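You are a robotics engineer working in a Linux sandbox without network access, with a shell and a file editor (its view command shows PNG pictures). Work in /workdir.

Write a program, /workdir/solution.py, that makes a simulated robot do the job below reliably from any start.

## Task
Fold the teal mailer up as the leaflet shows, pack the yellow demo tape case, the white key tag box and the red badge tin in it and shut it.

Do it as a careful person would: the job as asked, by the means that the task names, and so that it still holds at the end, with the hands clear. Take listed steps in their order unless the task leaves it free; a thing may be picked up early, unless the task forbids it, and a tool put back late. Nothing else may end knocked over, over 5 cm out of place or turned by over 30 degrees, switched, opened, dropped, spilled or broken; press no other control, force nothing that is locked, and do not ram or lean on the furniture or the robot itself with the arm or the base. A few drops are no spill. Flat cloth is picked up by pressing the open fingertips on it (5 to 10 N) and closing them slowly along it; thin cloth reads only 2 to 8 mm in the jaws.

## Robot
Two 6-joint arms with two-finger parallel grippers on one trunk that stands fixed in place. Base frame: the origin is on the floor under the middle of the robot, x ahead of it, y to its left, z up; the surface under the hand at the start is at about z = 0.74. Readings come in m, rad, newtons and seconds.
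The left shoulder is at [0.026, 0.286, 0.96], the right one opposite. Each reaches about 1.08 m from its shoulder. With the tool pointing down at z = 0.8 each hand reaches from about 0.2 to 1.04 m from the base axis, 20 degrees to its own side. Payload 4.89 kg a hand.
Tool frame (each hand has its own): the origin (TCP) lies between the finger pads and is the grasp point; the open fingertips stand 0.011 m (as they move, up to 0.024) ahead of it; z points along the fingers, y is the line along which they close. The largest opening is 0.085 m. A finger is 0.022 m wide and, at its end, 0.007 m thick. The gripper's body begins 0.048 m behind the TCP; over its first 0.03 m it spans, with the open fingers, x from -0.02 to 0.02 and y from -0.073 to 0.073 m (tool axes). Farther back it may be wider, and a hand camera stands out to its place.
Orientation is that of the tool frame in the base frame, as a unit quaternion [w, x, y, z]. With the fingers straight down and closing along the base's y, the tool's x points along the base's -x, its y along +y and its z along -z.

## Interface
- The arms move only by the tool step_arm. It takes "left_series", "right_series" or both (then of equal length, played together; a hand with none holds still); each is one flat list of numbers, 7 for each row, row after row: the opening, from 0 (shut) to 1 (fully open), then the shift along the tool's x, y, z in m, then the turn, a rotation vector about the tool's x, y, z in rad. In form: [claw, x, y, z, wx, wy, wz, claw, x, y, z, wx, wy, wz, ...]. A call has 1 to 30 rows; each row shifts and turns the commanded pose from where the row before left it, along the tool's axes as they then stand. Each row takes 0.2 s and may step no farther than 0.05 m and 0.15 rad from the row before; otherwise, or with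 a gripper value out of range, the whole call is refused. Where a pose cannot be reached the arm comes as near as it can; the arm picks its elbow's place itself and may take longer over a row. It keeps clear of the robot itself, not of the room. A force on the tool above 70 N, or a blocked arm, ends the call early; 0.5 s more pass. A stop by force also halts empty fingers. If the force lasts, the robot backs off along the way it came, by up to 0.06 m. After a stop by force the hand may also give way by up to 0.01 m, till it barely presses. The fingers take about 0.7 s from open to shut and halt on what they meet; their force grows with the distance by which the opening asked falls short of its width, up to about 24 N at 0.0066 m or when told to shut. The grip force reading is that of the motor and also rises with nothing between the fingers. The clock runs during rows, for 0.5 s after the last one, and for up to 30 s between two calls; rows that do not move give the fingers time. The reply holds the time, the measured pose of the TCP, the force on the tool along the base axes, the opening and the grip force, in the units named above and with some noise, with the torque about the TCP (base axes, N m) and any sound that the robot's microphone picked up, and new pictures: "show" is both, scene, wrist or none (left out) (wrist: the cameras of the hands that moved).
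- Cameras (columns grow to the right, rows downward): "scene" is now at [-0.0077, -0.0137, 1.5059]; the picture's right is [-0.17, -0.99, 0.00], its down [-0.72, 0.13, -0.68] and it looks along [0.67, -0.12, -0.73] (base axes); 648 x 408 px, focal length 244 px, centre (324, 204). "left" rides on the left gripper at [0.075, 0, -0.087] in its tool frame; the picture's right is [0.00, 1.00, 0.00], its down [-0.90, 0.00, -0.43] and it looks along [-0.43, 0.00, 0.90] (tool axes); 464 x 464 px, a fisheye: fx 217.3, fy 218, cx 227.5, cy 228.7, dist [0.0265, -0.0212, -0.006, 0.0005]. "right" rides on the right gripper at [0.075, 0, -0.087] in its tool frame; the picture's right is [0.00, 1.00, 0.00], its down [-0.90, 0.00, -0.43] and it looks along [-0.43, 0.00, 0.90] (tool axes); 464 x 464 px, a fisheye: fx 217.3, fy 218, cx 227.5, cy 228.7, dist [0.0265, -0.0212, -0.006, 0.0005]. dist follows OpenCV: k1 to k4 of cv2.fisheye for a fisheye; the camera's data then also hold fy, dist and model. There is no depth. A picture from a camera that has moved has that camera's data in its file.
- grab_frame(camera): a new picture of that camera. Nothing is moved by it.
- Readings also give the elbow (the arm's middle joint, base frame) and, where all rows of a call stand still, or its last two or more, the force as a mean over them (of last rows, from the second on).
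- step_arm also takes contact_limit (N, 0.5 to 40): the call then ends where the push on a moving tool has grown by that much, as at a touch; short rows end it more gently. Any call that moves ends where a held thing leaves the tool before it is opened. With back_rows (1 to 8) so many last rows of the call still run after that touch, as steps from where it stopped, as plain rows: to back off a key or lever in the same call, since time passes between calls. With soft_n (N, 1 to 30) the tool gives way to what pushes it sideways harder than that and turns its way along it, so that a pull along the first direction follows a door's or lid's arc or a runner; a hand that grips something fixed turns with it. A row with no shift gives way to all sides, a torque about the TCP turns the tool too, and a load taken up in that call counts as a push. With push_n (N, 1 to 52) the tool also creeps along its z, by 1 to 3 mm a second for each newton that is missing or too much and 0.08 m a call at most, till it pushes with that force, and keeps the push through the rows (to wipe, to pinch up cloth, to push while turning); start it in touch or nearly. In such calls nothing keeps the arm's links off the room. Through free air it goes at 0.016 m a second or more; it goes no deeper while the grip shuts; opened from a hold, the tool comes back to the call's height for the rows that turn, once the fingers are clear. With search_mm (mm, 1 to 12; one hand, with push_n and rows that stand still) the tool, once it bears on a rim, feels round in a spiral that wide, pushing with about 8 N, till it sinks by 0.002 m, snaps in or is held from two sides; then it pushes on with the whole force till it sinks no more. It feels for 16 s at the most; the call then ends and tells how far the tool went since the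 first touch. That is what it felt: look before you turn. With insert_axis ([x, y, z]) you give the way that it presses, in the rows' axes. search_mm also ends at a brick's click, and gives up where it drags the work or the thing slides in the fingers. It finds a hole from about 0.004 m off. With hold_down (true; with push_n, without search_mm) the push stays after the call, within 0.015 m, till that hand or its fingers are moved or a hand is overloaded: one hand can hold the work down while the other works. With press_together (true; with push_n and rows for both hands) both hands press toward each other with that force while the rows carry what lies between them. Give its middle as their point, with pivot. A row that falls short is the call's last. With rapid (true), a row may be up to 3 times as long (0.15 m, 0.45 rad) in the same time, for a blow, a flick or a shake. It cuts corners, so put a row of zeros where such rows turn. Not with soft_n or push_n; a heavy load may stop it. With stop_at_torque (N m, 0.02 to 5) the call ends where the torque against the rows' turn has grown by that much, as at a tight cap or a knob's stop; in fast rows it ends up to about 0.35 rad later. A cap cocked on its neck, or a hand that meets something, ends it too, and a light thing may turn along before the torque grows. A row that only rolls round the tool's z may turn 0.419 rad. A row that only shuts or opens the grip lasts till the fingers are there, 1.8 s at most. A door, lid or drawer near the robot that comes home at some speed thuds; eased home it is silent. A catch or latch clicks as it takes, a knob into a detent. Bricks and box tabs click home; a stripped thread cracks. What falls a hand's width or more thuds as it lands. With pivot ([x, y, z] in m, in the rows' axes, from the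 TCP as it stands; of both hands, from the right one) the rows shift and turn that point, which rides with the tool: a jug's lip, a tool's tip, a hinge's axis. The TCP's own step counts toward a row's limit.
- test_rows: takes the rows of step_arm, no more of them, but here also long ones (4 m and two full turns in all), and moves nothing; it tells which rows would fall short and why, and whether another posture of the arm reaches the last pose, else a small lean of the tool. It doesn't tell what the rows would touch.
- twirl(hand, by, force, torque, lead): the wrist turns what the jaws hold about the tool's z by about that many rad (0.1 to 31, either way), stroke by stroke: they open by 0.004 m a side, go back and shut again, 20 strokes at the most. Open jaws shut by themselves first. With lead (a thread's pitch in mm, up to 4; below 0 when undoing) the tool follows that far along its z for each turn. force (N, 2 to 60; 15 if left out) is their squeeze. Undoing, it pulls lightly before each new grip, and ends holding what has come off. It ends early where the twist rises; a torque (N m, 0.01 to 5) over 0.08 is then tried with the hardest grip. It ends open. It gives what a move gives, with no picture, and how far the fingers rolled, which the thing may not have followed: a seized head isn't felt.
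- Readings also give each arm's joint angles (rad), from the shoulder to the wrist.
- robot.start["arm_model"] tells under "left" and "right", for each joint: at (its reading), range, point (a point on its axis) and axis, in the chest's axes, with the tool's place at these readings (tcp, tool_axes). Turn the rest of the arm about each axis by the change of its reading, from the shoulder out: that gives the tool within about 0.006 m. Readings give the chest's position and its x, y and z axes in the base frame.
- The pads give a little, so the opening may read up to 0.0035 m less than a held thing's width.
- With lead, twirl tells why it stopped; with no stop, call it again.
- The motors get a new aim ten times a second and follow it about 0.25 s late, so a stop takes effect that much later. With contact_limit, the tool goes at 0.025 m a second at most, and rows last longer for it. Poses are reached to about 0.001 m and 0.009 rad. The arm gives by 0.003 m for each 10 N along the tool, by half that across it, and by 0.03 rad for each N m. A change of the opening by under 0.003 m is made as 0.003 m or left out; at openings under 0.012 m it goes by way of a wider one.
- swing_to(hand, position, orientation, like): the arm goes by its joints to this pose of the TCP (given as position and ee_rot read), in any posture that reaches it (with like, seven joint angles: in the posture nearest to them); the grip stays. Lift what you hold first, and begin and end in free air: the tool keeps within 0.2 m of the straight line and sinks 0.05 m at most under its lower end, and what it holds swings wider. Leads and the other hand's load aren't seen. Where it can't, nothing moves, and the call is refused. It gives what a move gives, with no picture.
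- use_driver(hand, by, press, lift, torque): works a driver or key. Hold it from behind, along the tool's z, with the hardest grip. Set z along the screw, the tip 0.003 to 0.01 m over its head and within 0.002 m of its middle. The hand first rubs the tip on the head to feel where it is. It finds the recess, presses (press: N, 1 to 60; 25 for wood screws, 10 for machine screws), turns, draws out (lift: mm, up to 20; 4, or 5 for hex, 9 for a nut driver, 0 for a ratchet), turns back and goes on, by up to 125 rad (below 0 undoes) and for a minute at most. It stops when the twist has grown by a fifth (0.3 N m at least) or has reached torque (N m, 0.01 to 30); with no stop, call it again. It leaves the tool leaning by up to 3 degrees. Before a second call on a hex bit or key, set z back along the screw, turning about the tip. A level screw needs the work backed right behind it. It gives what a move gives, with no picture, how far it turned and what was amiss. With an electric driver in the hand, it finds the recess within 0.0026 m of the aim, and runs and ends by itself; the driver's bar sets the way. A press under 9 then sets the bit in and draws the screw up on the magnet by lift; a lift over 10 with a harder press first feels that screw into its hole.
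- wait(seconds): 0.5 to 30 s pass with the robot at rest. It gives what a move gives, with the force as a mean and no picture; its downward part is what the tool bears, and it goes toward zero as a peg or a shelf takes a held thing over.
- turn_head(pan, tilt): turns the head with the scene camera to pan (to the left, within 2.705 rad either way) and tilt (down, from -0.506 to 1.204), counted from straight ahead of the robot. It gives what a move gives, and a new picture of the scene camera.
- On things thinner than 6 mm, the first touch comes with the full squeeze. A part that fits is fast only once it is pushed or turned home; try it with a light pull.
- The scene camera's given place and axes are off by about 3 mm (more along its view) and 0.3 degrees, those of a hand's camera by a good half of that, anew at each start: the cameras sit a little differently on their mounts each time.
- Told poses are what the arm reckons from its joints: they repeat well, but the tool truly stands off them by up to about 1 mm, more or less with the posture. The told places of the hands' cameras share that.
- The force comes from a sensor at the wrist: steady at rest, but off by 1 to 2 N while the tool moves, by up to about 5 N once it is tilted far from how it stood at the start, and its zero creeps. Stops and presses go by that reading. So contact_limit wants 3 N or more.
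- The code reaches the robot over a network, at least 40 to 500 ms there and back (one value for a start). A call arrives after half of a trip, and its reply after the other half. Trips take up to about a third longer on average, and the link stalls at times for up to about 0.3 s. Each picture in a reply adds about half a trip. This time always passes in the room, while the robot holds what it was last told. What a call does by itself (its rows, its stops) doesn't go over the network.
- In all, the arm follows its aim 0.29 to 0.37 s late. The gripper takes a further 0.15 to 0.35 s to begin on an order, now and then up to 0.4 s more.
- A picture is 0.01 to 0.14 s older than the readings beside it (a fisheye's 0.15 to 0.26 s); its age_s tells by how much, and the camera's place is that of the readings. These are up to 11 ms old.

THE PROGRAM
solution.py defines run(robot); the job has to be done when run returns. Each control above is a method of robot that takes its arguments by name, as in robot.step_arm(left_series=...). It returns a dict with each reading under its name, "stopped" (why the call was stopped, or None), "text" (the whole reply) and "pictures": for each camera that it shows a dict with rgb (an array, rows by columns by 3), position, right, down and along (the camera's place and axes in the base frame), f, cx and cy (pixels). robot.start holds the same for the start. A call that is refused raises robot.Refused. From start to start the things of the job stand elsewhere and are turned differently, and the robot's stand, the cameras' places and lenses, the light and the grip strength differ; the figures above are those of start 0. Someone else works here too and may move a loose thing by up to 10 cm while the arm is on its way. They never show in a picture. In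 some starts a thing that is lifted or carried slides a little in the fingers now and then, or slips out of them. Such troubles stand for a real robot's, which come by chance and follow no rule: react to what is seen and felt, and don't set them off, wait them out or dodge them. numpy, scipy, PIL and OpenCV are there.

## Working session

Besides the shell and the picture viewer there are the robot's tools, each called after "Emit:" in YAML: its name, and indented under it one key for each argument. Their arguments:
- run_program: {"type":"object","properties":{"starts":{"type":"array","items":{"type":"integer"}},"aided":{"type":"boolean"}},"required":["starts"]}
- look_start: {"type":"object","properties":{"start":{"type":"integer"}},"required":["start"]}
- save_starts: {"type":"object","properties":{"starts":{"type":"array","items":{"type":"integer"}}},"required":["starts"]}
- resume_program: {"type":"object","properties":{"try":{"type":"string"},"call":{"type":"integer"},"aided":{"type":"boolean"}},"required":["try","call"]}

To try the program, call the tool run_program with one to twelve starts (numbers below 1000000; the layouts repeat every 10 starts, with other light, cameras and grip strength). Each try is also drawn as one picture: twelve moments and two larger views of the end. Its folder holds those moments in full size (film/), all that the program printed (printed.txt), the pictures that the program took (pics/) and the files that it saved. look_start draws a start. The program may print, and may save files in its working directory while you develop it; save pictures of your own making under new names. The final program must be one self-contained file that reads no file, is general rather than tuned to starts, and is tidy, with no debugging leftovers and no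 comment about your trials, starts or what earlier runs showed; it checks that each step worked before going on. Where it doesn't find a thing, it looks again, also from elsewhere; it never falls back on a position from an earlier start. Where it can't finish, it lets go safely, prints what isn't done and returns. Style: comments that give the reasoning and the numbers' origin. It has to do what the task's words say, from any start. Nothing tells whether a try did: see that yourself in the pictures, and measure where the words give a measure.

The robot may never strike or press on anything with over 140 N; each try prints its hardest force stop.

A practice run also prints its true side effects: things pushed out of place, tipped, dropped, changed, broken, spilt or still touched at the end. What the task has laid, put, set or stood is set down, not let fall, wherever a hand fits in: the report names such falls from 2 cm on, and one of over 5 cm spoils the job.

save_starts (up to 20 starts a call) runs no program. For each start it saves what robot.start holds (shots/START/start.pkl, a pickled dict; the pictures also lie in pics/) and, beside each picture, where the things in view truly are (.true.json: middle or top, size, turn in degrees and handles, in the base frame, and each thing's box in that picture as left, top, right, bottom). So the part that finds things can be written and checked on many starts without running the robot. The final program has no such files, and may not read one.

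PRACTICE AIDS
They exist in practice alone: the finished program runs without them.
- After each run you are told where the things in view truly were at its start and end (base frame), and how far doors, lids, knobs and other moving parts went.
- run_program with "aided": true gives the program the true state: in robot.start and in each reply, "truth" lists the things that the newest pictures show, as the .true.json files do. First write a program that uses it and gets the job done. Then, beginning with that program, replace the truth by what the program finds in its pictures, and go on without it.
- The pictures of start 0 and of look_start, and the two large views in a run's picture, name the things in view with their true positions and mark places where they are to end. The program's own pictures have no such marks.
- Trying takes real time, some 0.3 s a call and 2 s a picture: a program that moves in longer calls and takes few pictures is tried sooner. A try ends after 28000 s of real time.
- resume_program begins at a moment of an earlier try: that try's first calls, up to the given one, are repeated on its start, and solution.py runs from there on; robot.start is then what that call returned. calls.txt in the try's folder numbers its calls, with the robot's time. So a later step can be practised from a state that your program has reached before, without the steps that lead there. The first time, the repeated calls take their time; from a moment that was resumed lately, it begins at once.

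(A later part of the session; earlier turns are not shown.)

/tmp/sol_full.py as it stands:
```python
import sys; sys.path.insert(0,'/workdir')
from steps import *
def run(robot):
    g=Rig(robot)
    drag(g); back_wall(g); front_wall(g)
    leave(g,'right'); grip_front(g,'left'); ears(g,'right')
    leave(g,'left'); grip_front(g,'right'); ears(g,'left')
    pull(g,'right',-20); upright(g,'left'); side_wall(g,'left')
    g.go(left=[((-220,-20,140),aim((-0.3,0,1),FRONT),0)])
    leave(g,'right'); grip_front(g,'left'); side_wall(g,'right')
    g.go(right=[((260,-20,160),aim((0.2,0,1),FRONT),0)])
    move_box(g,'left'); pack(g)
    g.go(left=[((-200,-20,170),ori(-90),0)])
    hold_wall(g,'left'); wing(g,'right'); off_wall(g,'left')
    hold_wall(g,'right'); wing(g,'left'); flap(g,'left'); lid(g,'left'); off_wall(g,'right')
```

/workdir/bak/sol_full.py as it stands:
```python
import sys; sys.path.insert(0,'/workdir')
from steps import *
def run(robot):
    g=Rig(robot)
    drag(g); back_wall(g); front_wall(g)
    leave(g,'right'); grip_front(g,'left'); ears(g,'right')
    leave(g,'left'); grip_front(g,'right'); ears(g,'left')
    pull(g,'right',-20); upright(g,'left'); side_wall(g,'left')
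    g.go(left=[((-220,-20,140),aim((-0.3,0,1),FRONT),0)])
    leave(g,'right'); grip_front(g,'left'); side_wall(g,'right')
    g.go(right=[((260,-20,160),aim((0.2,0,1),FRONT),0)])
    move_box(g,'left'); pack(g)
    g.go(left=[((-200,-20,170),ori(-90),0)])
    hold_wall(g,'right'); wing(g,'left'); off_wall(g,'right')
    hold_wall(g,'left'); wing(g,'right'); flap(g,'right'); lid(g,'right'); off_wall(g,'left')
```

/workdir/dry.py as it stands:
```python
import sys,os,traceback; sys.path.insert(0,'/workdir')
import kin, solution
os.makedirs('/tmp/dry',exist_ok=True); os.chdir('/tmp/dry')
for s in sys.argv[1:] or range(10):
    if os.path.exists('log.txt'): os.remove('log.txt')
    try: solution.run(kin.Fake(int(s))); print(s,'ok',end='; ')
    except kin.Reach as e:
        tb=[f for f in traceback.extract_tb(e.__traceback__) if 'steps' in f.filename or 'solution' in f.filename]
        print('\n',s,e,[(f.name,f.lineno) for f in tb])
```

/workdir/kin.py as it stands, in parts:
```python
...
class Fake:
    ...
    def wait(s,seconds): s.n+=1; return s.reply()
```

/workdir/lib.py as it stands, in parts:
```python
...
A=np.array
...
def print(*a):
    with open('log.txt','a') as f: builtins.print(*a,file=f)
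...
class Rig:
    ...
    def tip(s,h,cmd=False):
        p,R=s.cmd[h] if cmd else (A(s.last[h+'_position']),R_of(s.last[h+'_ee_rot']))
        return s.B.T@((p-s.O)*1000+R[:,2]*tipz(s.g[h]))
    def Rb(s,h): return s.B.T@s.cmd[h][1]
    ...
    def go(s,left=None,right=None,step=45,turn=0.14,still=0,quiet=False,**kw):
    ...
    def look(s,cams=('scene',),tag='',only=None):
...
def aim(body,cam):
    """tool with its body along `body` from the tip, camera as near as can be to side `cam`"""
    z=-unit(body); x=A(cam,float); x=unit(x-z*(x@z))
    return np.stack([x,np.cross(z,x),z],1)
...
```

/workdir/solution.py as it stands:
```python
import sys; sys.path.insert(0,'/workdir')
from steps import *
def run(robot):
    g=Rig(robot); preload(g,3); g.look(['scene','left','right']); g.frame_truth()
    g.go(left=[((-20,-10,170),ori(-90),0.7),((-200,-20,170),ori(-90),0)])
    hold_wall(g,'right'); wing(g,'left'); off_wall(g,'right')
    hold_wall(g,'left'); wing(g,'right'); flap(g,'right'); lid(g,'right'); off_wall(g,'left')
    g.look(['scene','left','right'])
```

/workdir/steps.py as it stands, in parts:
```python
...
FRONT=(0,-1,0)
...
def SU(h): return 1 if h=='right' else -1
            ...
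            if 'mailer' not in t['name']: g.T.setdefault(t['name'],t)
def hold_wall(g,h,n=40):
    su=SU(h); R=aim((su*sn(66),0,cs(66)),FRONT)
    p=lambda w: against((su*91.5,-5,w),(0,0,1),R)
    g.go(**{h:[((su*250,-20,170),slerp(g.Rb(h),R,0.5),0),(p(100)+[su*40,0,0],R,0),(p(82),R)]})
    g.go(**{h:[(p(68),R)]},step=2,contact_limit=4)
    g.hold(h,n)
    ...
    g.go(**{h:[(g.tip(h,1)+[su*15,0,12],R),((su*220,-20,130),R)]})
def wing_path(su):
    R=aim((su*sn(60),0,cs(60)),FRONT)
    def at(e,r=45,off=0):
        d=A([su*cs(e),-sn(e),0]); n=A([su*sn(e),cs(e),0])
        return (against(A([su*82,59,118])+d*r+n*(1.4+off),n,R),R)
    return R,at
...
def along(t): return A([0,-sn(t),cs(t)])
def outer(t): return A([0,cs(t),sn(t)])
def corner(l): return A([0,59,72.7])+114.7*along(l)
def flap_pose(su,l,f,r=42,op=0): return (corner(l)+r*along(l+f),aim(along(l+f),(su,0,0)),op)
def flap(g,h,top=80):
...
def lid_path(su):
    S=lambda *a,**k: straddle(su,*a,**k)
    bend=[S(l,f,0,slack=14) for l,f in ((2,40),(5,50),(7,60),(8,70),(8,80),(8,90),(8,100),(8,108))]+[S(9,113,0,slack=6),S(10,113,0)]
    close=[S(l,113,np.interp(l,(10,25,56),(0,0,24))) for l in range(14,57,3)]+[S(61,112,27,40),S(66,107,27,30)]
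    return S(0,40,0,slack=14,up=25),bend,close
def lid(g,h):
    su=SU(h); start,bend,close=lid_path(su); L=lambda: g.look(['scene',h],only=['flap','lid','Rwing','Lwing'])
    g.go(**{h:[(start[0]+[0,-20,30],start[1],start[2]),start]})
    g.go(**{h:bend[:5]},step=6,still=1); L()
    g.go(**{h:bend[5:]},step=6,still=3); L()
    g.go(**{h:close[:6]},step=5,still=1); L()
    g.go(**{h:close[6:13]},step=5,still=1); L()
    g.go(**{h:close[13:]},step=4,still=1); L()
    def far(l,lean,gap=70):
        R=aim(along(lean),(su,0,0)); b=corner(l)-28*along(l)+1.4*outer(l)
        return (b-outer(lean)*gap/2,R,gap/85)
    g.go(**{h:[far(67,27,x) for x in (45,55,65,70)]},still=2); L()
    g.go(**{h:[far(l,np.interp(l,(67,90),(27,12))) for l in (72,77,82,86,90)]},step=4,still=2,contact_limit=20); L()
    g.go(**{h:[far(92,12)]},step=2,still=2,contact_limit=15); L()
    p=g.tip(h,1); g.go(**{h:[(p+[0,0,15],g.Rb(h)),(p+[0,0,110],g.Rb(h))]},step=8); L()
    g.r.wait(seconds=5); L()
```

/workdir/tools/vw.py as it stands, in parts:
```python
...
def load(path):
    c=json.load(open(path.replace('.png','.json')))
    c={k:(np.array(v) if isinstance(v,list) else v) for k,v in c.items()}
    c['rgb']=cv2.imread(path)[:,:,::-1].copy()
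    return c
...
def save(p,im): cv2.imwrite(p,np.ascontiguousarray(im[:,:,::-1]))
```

```bash
cd /workdir && cat $(ls -d runs/* | tail -1)/log.txt | cut -c1-170
```

```text
   #3  Bwall 89, Fwall 90, Lin 90, Lwing 1, Lout 90, Ltop 90, lid -1, Rin 86, Rout 90, Rtop 94, flap 1, box [ 640. -113.  741.] yaw -90.0 tilt 0
#4 l [-200.  -19.  170.] F [ 0.9 -0.   0.6] 
#5 r [88.8 -4.7 89.2] F [ 0.2  0.6 -0.2] 
#6 r [88.7 -4.9 78.3] F [ 0.2 -0.3  2. ] stopped in row 7 (right hand): the force on the tool changed by as much as was asked; the commanded pose now lies on the row's li
#7 hold right [89.  -4.8 75.6] [-0.9 -7.8 38.1] 
#8 l [-125.5   83.5  118.7] F [-1.5  0.9  3.3] 
#9 l [-125.8   49.9  111.4] F [-2.4  2.6  4.1] 
   #10  Lwing 19, lid 7, box [1. 1. 2.] yaw -90.0 tilt 0
#11 l [-43.8  29.9 112.6] F [-1.9 -0.7  3. ] 
   #12  Lwing 151, lid -2, box [1. 2. 3.] yaw -90.0 tilt 1
#13 l [-219.1  -19.5  149.9] F [-0.1  1.   3.5] 
   #15  Lwing 89, lid -1, box [1. 3. 2.] yaw -90.0 tilt 0
#16 release right [88.1 -4.3 85.3] [ 0.2  0.7 -0.6] 
#17 r [220.2 -19.7 130.6] F [-0.1  0.5  0.1] 
#18 l [-88.2  -4.3  88.6] F [-1.   1.4  4. ] 
#19 l [-88.2  -4.4  78.3] F [-1.5  0.4  5.9] stopped in row 7 (left hand): the force on the tool changed by as much as was asked; the commanded pose now lies on the row's
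#20 hold left [-88.   -4.3  76. ] [-0.3 -0.8 38.1] 
#21 r [125.   83.7 118.6] F [0.7 0.5 0. ] 
#22 r [125.4  49.5 111.1] F [1.4 2.9 0.1] 
   #23  lid 7, Rwing 21, box [1. 2. 1.] yaw -90.0 tilt 0
#24 r [ 44.3  28.9 112.9] F [ 1.1 -0.6 -0.2] 
   #25  lid -1, Rwing 151, box [0. 2. 3.] yaw -90.0 tilt 1
#26 r [220.1 -19.9 149.5] F [-0.5  0.5  0. ] 
   #28  lid -1, Rwing 89, box [0. 3. 2.] yaw -90.0 tilt 0
#29 r [  0.9  60.6 292.3] F [0.3 0.5 0. ] gap 38.0 
#30 r [  0.9  60.1 230.1] F [-0.6  0.7  0. ] gap 38.0 
#31 r [  0.2  60.5 229.4] F [ 0.4  0.2 -0.3] gap 3.2 
   #32  lid 1, flap -1, box [0. 3. 2.] yaw -90.0 tilt 0
#33 r [  0.5  17.5 196.1] F [ 1.1 -3.   3.8] gap 3.2 
   #34  lid 2, flap 78, box [0. 3. 2.] yaw -90.0 tilt 0
#35 r [  0.1  33.4 219.9] F [ 2.4 -0.4  2.6] gap 3.2 
#36 r [  0.2  33.3 219. ] F [-0.4 -0.7  0.4] gap 29.9 
#37 r [  0.   -3.6 263.8] F [-0.9 -0.6  0.2] gap 29.9 
   #38  lid 1, flap 40, box [0. 3. 1.] yaw -90.0 tilt 0
#39 r [ -0.2  56.2 251. ] F [0.  0.2 0. ] gap 38.9 
#40 r [ -0.3  28.9 189.9] F [-0.3 -0.5  3.1] gap 60.5 
   #42  Lwing 89, lid 7, Rwing 89, flap 78, box [0. 3. 1.] yaw -90.0 tilt 0
#43 r [  0.8  24.1 161.8] F [1.6 1.3 0.8] gap 46.5 
   #45  Lwing 89, lid 9, Rwing 89, flap 110, box [6. 4. 2.] yaw -90.0 tilt 0
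#46 r [ -0.2  -0.3 139.6] F [1.1 0.6 2.3] gap 48.3 
   #48  Lwing 89, lid 28, Rwing 89, flap 110, box [7. 4. 1.] yaw -90.0 tilt 0
#49 r [  0.  -19.  113.8] F [-0.  -1.4  4.9] gap 49.7 
   #51  Lwing 89, lid 49, Rwing 89, flap 109, box [7. 4. 1.] yaw -90.0 tilt 0
#52 r [ -0.2 -31.8  98.7] F [0.4 1.4 1.5] gap 42.1 
   #54  Lwing 89, lid 60, Rwing 89, flap 116, box [ 8. -5.  1.] yaw -90.0 tilt 0
#55 r [  0.1 -50.5  92.7] F [-0.2  1.   3.1] gap 71.3 
   #57  Lwing 89, lid 61, Rwing 89, flap 106, box [ 8. -9.  1.] yaw -90.0 tilt 0
#58 r [ -0.3 -61.2  67.1] F [-0.8 -0.5  2. ] gap 70.4 
   #60  Lwing 89, lid 88, Rwing 89, flap 91, box [ 8. -9.  1.] yaw -90.0 tilt 0
#61 r [ -0.3 -60.3  65.9] F [-0.  -0.4  5.1] gap 71.5 
   #63  Lwing 89, lid 88, Rwing 89, flap 91
#64 r [ -0.1 -61.  172.5] F [-0.5  0.2 -0.3] gap 70.4 
   #66  Lwing 89, lid 88, Rwing 89, flap 91
   #68  Lwing 89, lid 88, Rwing 89, flap 91
#69 release left [-88.   -5.1  68.6] [-1.2  1.7  3.1] 
#70 l [-219.1  -18.   130.1] F [-1.1  1.6  3.9] 
   #73  Bwall 91, Fwall 89, Lin 90, Lwing 89, Lout 90, Ltop 90, lid 88, Rin 86, Rwing 89, Rout 90, Rtop 94, flap 91
```

View /workdir/runs/031_start3/film.png

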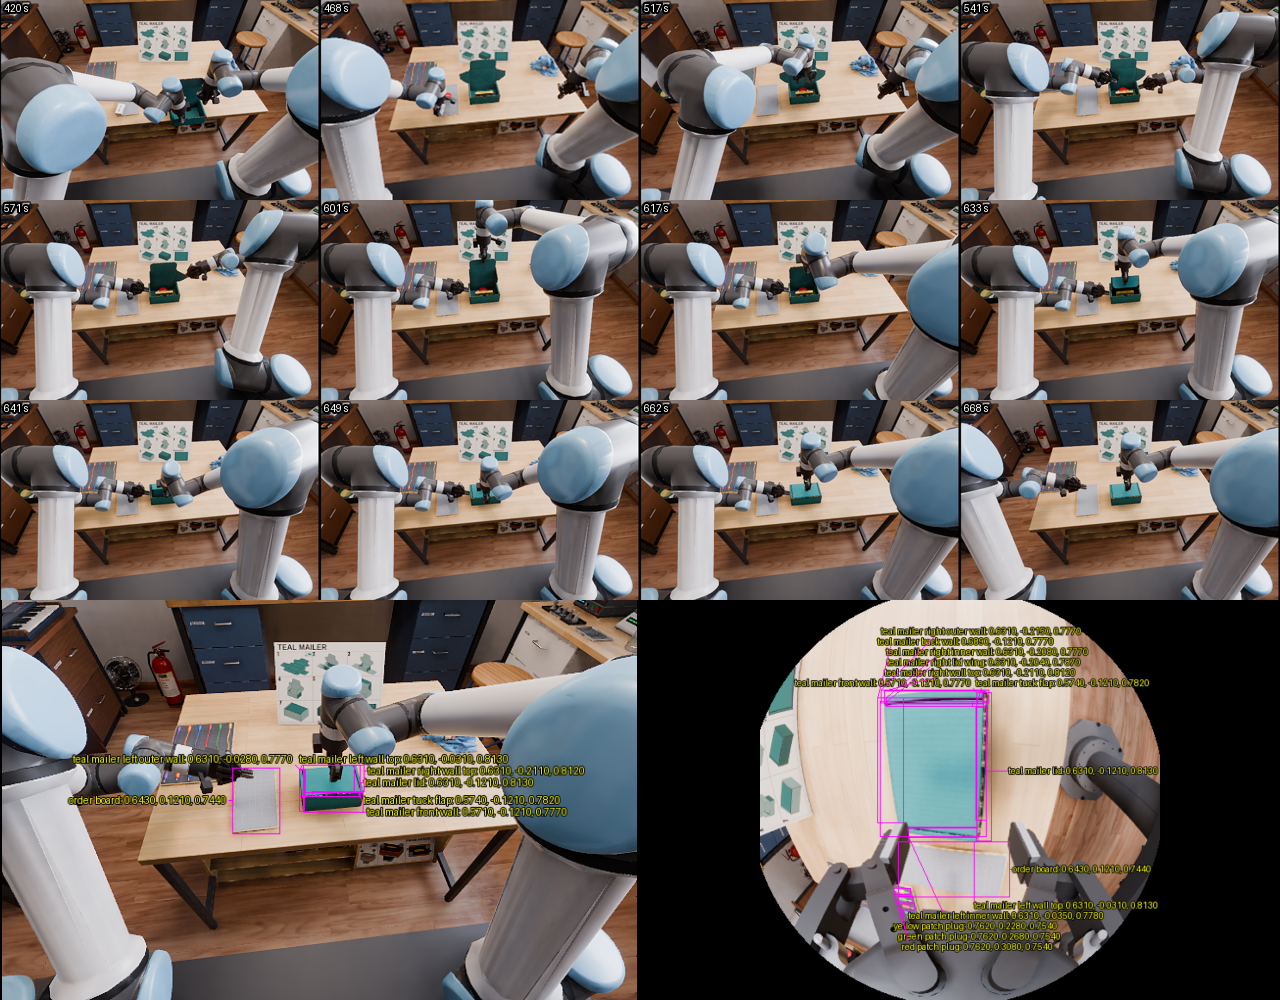

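```bash
cd /workdir && cp steps.py bak/steps_031.py && cp lib.py bak/lib_031.py
grep -i -c click runs/031*/printed.txt runs/031*/log.txt; grep -n "heard" runs/031*/log.txt | cut -c1-200
```

```text
runs/031_start3/printed.txt:0
runs/031_start3/log.txt:0
```

```bash
cd /workdir && python - <<'E'
s=open('steps.py').read()
a=s.index("def hold_wall"); b=s.index("def wing_path")
s=s[:a]+'''def hold_wall(g,h):
    su=SU(h); R=aim(along(15),FRONT); p=A([su*89.8,-30,50])
    g.go(**{h:[((su*200,-50,150),R,0.33),(p-R[:,2]*50,R,0.33)]})
    g.go(**{h:[(p,R,0.33)]},step=12)
    g.go(**{h:[(p,R,0)]},still=4); g.look(['scene'],only=['x'])
def off_wall(g,h):
    su=SU(h); R=g.Rb(h); p=g.tip(h,1)
    g.go(**{h:[(p,R,0.3)]},still=3)
    g.go(**{h:[(p-R[:,2]*50,R),((su*220,-50,150),R)]},step=25)
'''+s[b:]
s=s.replace("return (corner(l)+r*along(l+f),aim","return (corner(l)+r*along(l+f)+[su*40,0,0],aim")
s=s.replace("for l in range(14,57,3)]+[S(61,112,27,40),S(66,107,27,30)]","for l in range(14,63,3)]")
s=s.replace("np.interp(l,(10,25,56),(0,0,24))","np.interp(l,(10,25,62),(0,0,27))")
a=s.index("    def far(l,lean,gap=70)")
s=s[:a]+'''    p,R,op=close[-1]; b=p+outer(27)*op*85/2
    def far(b,lean,gap=78): return (b-outer(lean)*gap/2,aim(along(lean),(su,0,0)),gap/85)
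    g.go(**{h:[far(b,27,x) for x in np.linspace(op*85,78,6)]},still=2); L()
    g.go(**{h:[far(A([0,b[1]+3,77]),12)]},step=4,still=2); L()
    p=g.tip(h,1); R=aim((0,0,1),FRONT)
    g.go(**{h:[(p+[0,0,15],g.Rb(h)),(p+[0,0,70],g.Rb(h))]},step=12); L()
    g.go(**{h:[((0,-40,130),R,0),((0,-40,90),R,0)]})
    g.go(**{h:[((0,-40,68),R,0)]},step=2,contact_limit=10); L()
    g.r.wait(seconds=6); L()
    g.go(**{h:[((0,-40,85),R,0)]},step=4)
    g.go(**{h:[((0,-40,170),R,0)]}); L()
    g.r.wait(seconds=20); L()
'''
s=s.replace("def lid(g,h):\n    su=SU(h);","def lid(g,h):\n    o='left' if h=='right' else 'right'; su=SU(h);")
s=s.replace("    g.go(**{h:[(start[0]+[0,-20,30]","    off_wall(g,o)\n    g.go(**{h:[(start[0]+[0,-20,30]")
open('steps.py','w').write(s)
for f in ('solution.py','bak/sol_full.py'):
    s=open(f).read().replace("; off_wall(g,'left')\n","\n"); open(f,'w').write(s)
E
cp solution.py /tmp/sol_tail.py; cp bak/sol_full.py solution.py; python dry.py; cp /tmp/sol_tail.py solution.py
```

```text
0 ok; 1 ok; 2 ok; 3 ok; 4 ok; 5 ok; 6 ok; 7 ok; 8 ok; 9 ok; 
```

Emit:
resume_program:
  try: "030_start3"
  call: 261
  aided: true

```text
start 3: the program ran to its end; ended at 697 s after 87 calls; force stops 0; side effects: none; picture: runs/032_start3/film.png
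truly, at the start (base frame, m): teal mailer middle [0.672, -0.256, 0.741], turned -108.0 degrees; yellow demo tape case middle [0.733, 0.123, 0.783], turned -89.0 degrees; teal mailer inside top [0.676, -0.257, 0.743], turned -108.0 degrees; white key tag box middle [0.554, 0.165, 0.757], turned -14.0 degrees; red badge tin middle [0.653, 0.122, 0.758], turned -89.0 degrees; green patch plug middle [0.762, 0.268, 0.754], turned -90.0 degrees; yellow patch plug middle [0.762, 0.228, 0.754], turned -90.0 degrees; red patch plug middle [0.762, 0.308, 0.754], turned -90.0 degrees; blue patch plug middle [0.762, 0.348, 0.754], turned -90.0 degrees; order board middle [0.643, 0.121, 0.744], turned -89.0 degrees; orange patch plug middle [0.762, 0.388, 0.754], turned -90.0 degrees; purple patch plug middle [0.762, 0.428, 0.754], turned -90.0 degrees; green patch lead middle [0.895, 0.268, 0.752]; yellow patch lead middle [0.895, 0.228, 0.752]; red patch lead middle [0.895, 0.308, 0.752]; patch lead board middle [0.895, 0.328, 0.744], turned -90.0 degrees
truly, at the end (base frame, m): teal mailer lid middle [0.644, -0.113, 0.813], turned to 88.9 degrees (shut 90.0, open 0.0); teal mailer tuck flap middle [0.587, -0.113, 0.782], turned to 90.7 degrees (shut 90.0, open 0.0); teal mailer right wall top middle [0.643, -0.204, 0.812], turned to 92.4 degrees (shut 90.0, open 0.0); teal mailer left wall top middle [0.643, -0.023, 0.813], turned to 88.9 degrees (shut 90.0, open 0.0); teal mailer front wall middle [0.584, -0.113, 0.777], turned to 89.2 degrees (shut 90.0, open 0.0); teal mailer left lid wing middle [0.644, -0.031, 0.787], turned to 89.1 degrees (shut 90.0, open 0.0); order board middle [0.643, 0.121, 0.744], turned -89.0 degrees; teal mailer right inner wall middle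 [0.643, -0.2, 0.777], turned to 87.1 degrees (shut 90.0, open 0.0); teal mailer left inner wall middle [0.643, -0.027, 0.778], turned to 90.6 degrees (shut 90.0, open 0.0); teal mailer back wall middle [0.702, -0.114, 0.777], turned to 90.4 degrees (shut 90.0, open 0.0); teal mailer right outer wall middle [0.643, -0.207, 0.777], turned to 89.6 degrees (shut 90.0, open 0.0); teal mailer left outer wall middle [0.643, -0.02, 0.777], turned to 89.6 degrees (shut 90.0, open 0.0); yellow patch plug middle [0.762, 0.228, 0.754], turned -90.0 degrees; green patch plug middle [0.762, 0.268, 0.754], turned -90.0 degrees; red patch plug middle [0.762, 0.308, 0.754], turned -90.0 degrees; blue patch plug middle [0.762, 0.348, 0.754], turned -90.0 degrees
truly, parts that move: teal mailer lid turns from 90 (shut) to 0 (open) degrees: -1 at the start, -2.3 to 89 on the way, 88.9 at the end; teal mailer tuck flap turns from 90 (shut) to 0 (open) degrees: 1 at the start, -0 to 112.9 on the way, 90.7 at the end; teal mailer left wall top turns from 90 (shut) to 0 (open) degrees: 89.9 at the start, 88.9 to 90 on the way, 88.9 at the end; teal mailer right wall top turns from 90 (shut) to 0 (open) degrees: 93.6 at the start, 92.4 to 93.6 on the way, 92.4 at the end; teal mailer back wall turns from 90 (shut) to 0 (open) degrees: 89.4 at the start, 89.1 to 91.1 on the way, 90.4 at the end; teal mailer front wall turns from 90 (shut) to 0 (open) degrees: 90.2 at the start, 88.6 to 90.2 on the way, 89.2 at the end; teal mailer left lid wing turns from 90 (shut) to 0 (open) degrees: 1.3 at the start, 1.2 to 149.4 on the way, 89.1 at the end; teal mailer right lid wing turns from 90 (shut) to 0 (open) degrees: 0.3 at the start, 0.3 to 150.8 on the way, 89.1 at the end
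```

```bash
cd /workdir && cat $(ls -d runs/* | tail -1)/log.txt | cut -c1-170
```

```text
   #3  Bwall 89, Fwall 90, Lin 90, Lwing 1, Lout 90, Ltop 90, lid -1, Rin 86, Rout 90, Rtop 94, flap 1, box [ 640. -113.  741.] yaw -90.0 tilt 0
#4 l [-199.9  -19.2  169.6] F [ 1.1 -0.3  0.7] 
#5 r [ 90.1 -42.6  98. ] F [ 0.   0.7 -0.2] gap 28.1 
#6 r [ 90.  -29.6  49.7] F [-0.5  0.2  0.4] gap 28.1 
#7 r [ 90.  -29.7  49.4] F [-0.7  0.2  0.2] gap 9.7 
   #8  box [0. 0. 2.] yaw -90.0 tilt 0
#9 l [-125.2   84.3  118.8] F [-1.1  1.5  3.4] 
#10 l [-125.5   49.9  112. ] F [-1.6  3.5  5.2] 
   #11  Lwing 17, lid 6, box [0. 0. 1.] yaw -90.0 tilt 0
#12 l [-44.2  29.8 113.3] F [-2.   0.   3.1] 
   #13  Lwing 149, lid -2, box [1. 2. 2.] yaw -91.0 tilt 0
#14 l [-219.8  -19.   149.6] F [-0.5  1.2  3.8] 
   #16  Lwing 88, lid -1, box [1. 1. 2.] yaw -90.0 tilt 0
#17 r [ 90.2 -29.6  49.6] F [-0.5  0.1 -0.1] gap 25.5 
#18 r [220.  -50.3 149.1] F [-0.2  0.5 -0.1] gap 25.5 
#19 l [-89.4 -42.4  97.6] F [ 0.9 -0.8  0.7] gap 28.1 
#20 l [-89.9 -29.5  49.5] F [ 0.3 -0.6  0.7] gap 28.1 
#21 l [-90.  -29.5  49.3] F [ 0.3 -1.1  1.4] gap 9.7 
   #22  box [0. 1. 2.] yaw -90.0 tilt 0
#23 r [125.7  84.4 118.9] F [-0.1  0.5  0.3] 
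#24 r [126.   49.4 110.9] F [1.9 2.6 0.1] 
   #25  lid 6, Rwing 17, box [0. 0. 2.] yaw -91.0 tilt 0
#26 r [ 44.6  29.4 112.3] F [ 1.5 -0.6  0. ] 
   #27  lid -2, Rwing 151, box [0. 2. 1.] yaw -90.0 tilt 0
#28 r [220.  -19.8 149.7] F [-0.4  0.9 -0.2] 
   #30  lid -1, Rwing 89, box [0. 2. 2.] yaw -90.0 tilt 0
#31 r [ 39.8  59.  291.8] F [-0.2  0.6  0.3] gap 38.0 
#32 r [ 40.   59.7 228.8] F [-0.4  0.8 -0.2] gap 38.0 
#33 r [ 40.   59.7 228.8] F [ 0.4  0.8 -0.1] gap 2.8 
   #34  lid 1, flap -0, box [0. 1. 2.] yaw -90.0 tilt 0
#35 r [ 39.6  16.3 194.7] F [-0.7 -2.6  3.8] gap 2.8 
   #36  lid 3, flap 78, box [0. 2. 1.] yaw -90.0 tilt 0
#37 r [ 39.9  32.6 218.8] F [-1.8  0.1  4. ] gap 3.2 
#38 r [ 39.8  32.9 218.4] F [-0.7 -0.7 -0.2] gap 29.9 
#39 r [ 40.   -4.3 262.6] F [-0.5 -0.3  0.1] gap 29.9 
   #40  lid 1, flap 40, box [0. 2. 2.] yaw -90.0 tilt 0
#41 l [-89.7 -29.7  49.4] F [ 0.9 -1.   0.4] gap 25.5 
#42 l [-219.3  -49.5  149.3] F [ 0.8 -0.8 -0.2] gap 25.5 
#43 r [ -0.1  55.9 250.3] F [-0.2  0.6  0.4] gap 38.9 
#44 r [ -0.2  28.4 188.4] F [-0.7 -0.1  2.9] gap 60.5 
   #46  Lwing 88, lid 7, Rwing 88, flap 80, box [0. 2. 1.] yaw -90.0 tilt 0
#47 r [  0.   23.4 161.5] F [-0.4  0.6  2.3] gap 44.9 
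   #49  Lwing 88, lid 9, Rwing 88, flap 112, box [0. 2. 1.] yaw -90.0 tilt 0
#50 r [ -0.3  -0.7 138.4] F [-0.3  0.1  2.9] gap 48.3 
   #52  Lwing 88, lid 27, Rwing 88, flap 113, box [0. 2. 1.] yaw -90.0 tilt 0
#53 r [ -0.1 -18.8 112.3] F [-1.  -1.9  4. ] gap 49.7 
   #55  Lwing 88, lid 48, Rwing 88, flap 112, box [0. 2. 1.] yaw -90.0 tilt 0
#56 r [ -0.2 -23.6  93.5] F [-1.1 -0.8  3.6] gap 54.5 
   #58  Lwing 89, lid 60, Rwing 89, flap 109, box [0. 4. 1.] yaw -90.0 tilt 0
#59 r [  0.1 -34.1  88.5] F [0.1 0.6 4.3] gap 79.6 
   #61  Lwing 89, lid 59, Rwing 89, flap 106, box [0. 3. 1.] yaw -90.0 tilt 0
#62 r [  0.2 -35.3  68. ] F [-0.5 -0.6  3.2] gap 79.1 
   #64  Lwing 89, lid 86, Rwing 89, flap 94, box [0. 3. 1.] yaw -90.0 tilt 0
#65 r [  0.2 -34.8 137.8] F [-0.5  0.1 -0.3] gap 78.4 
   #67  Lwing 89, lid 86, Rwing 89, flap 94
#68 r [ -0.  -39.   89.5] F [-1.   0.7  0.1] 
#69 r [  0.2 -39.   74.9] F [-0.7  0.3  2. ] stopped in row 11 (right hand): the force on the tool changed by as much as was asked; the commanded pose now lies on the row
   #71  Lwing 89, lid 89, Rwing 89, flap 91
   #73  Lwing 89, lid 89, Rwing 89, flap 91
#74 r [ -0.2 -39.8  84.4] F [-0.6 -0.1  0.1] 
#75 r [  0.8 -40.7 169.8] F [-0.8  0.6  0. ] 
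   #77  Lwing 89, lid 89, Rwing 89, flap 91
   #79  Lwing 89, lid 89, Rwing 89, flap 91
   #82  Bwall 90, Fwall 89, Lin 91, Lwing 89, Lout 90, Ltop 89, lid 89, Rin 87, Rwing 89, Rout 90, Rtop 92, flap 91
```

```bash
cd /workdir && cp steps.py bak/steps_032.py
cat > /tmp/t2.py <<'E'
import sys; sys.path.insert(0,'/workdir/tools')
from vw import *
rows=[]
for cam in ('left','right'):
    rows.append(np.hstack([cv2.resize(load(f'/workdir/shots/{s}/pics/000_{cam}.png')['rgb'],(380,380),interpolation=cv2.INTER_AREA) for s in (1,2,8,15,17)]))
save('/workdir/pics/s.png',np.vstack(rows))
E
python /tmp/t2.py; python - <<'E'
import pickle
for s in range(10):
    st=pickle.load(open(f'/workdir/shots/{s}/start.pkl','rb')); print(s,st['left_position'],st['right_position'],st['head pan, tilt'],st['chest position'])
print(st.keys()); print({k:(v if k!='rgb' else v.shape) for k,v in st['pictures']['left'].items()})
E
```

```text
0 [0.6078, 0.1402, 1.0253] [0.6369, -0.3492, 1.0728] [-0.173, 0.824] [-0.0, -0.0001, 0.96]
1 [0.5516, 0.0996, 1.059] [0.6244, -0.4149, 1.0575] [-0.12, 0.757] [0.0002, -0.0001, 0.9599]
2 [0.5251, 0.1972, 1.0225] [0.6599, -0.3298, 1.0047] [-0.243, 0.805] [-0.0001, 0.0, 0.96]
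3 [0.6626, 0.2502, 0.9833] [0.6286, -0.313, 1.0793] [-0.117, 0.878] [0.0001, 0.0001, 0.96]
4 [0.5312, 0.1791, 1.064] [0.6436, -0.3384, 0.9999] [-0.117, 0.798] [0.0001, -0.0001, 0.96]
5 [0.6508, 0.2609, 1.0689] [0.6712, -0.3977, 1.0701] [-0.016, 0.747] [-0.0, -0.0001, 0.9603]
6 [0.6649, 0.2845, 1.034] [0.6619, -0.209, 0.992] [-0.063, 0.899] [0.0, 0.0001, 0.9601]
7 [0.4973, 0.2593, 1.0703] [0.5943, -0.2117, 1.0262] [0.058, 0.785] [-0.0001, 0.0001, 0.96]
8 [0.7045, 0.3701, 0.9755] [0.5466, -0.1237, 0.9866] [0.052, 0.838] [0.0, -0.0001, 0.9601]
9 [0.5373, 0.1596, 1.0595] [0.6075, -0.3386, 0.9773] [-0.042, 0.78] [-0.0001, -0.0002, 0.9602]
dict_keys(['stopped', 'text', 'clock', 'left_position', 'left_ee_rot', 'left_contact_force', 'left_torque', 'left_finger_gap', 'left_grip_force', 'left_joint angles', 'left_elbow', 'right_position', 'right_ee_rot', 'right_contact_force', 'right_torque', 'right_finger_gap', 'right_grip_force', 'right_joint angles', 'right_elbow', 'chest position', 'chest axes', 'head pan, tilt', 'pictures', 'arm_model'])
{'position': array([0.4625, 0.1593, 1.1469]), 'right': array([ 7.e-04,  1.e+00, -2.e-03]), 'down': array([9.029e-01, 3.000e-04, 4.297e-01]), 'along': array([ 0.4297, -0.0021, -0.9029]), 'f': 217.3, 'cx': 227.5, 'cy': 228.7, 'fy': 218.0, 'dist': array([ 0.0265, -0.0212, -0.006 ,  0.0005]), 'model': 'fisheye', 'age_s': 0.183, 'rgb': (464, 464, 3)}
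```

View /workdir/pics/s.png

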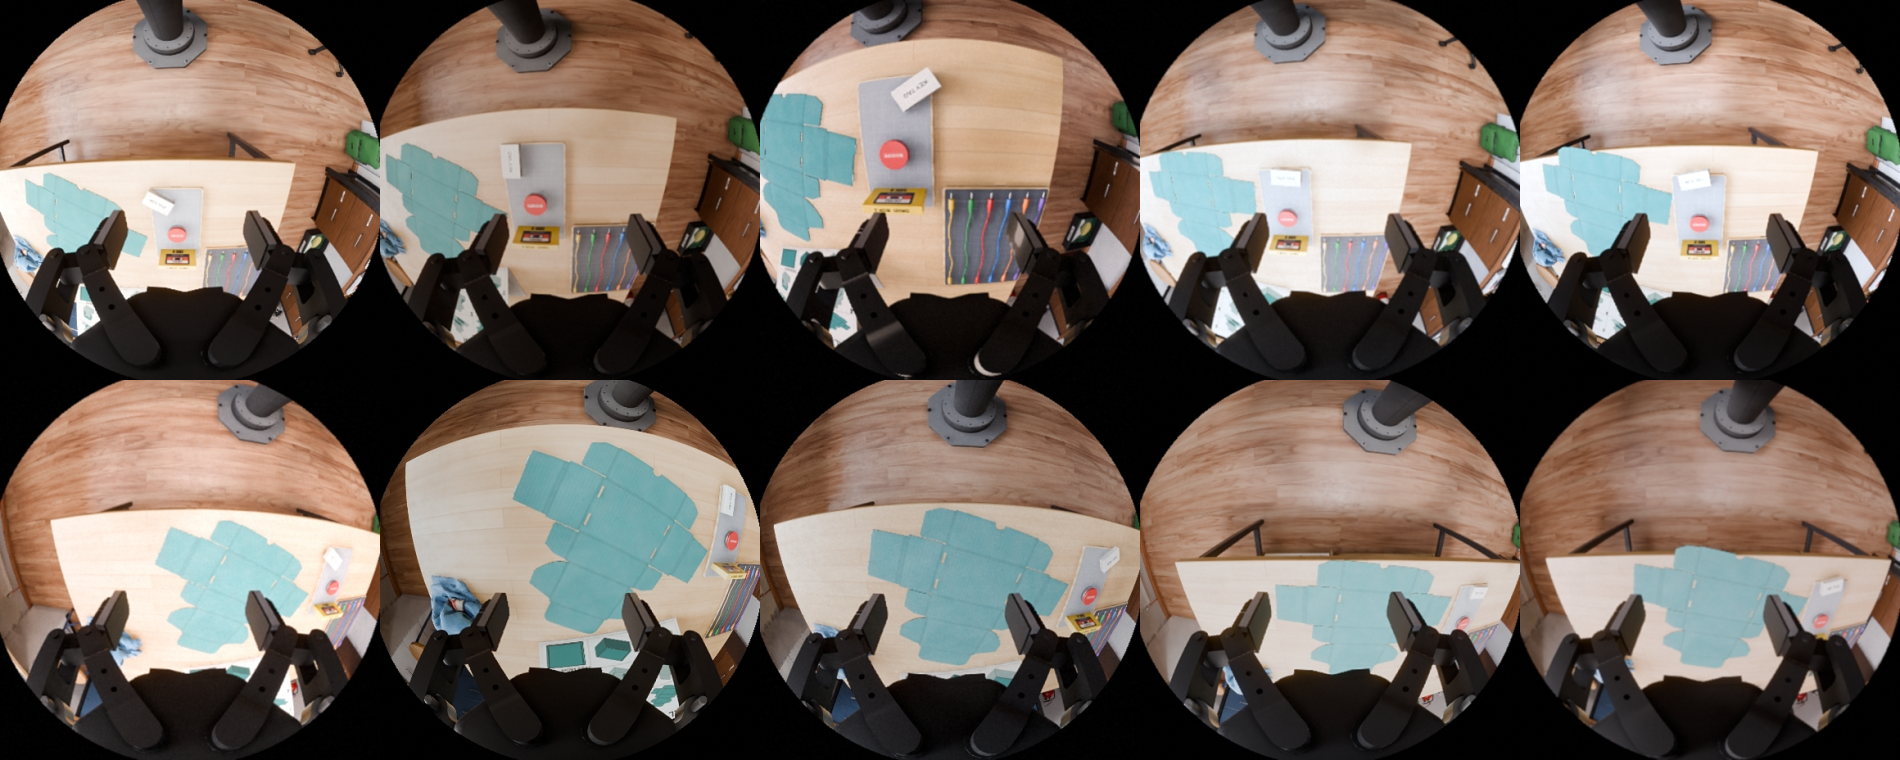

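```bash
cd /workdir && ls && wc -l *.py tools/*.py bak/*
```

```text
__pycache__
bak
dry.py
geo.py
kin.py
lib.py
pics
runs
shots
solution.py
start0
steps.py
t1.py
tools
    9 dry.py
   91 geo.py
   66 kin.py
  156 lib.py
    8 solution.py
  285 steps.py
   19 t1.py
   24 tools/sheet.py
   15 tools/tables.py
   26 tools/vw.py
  156 bak/lib_031.py
    9 bak/sol_024.py
   15 bak/sol_full.py
  170 bak/steps_022.py
  280 bak/steps_031.py
  285 bak/steps_032.py
 1614 total
```

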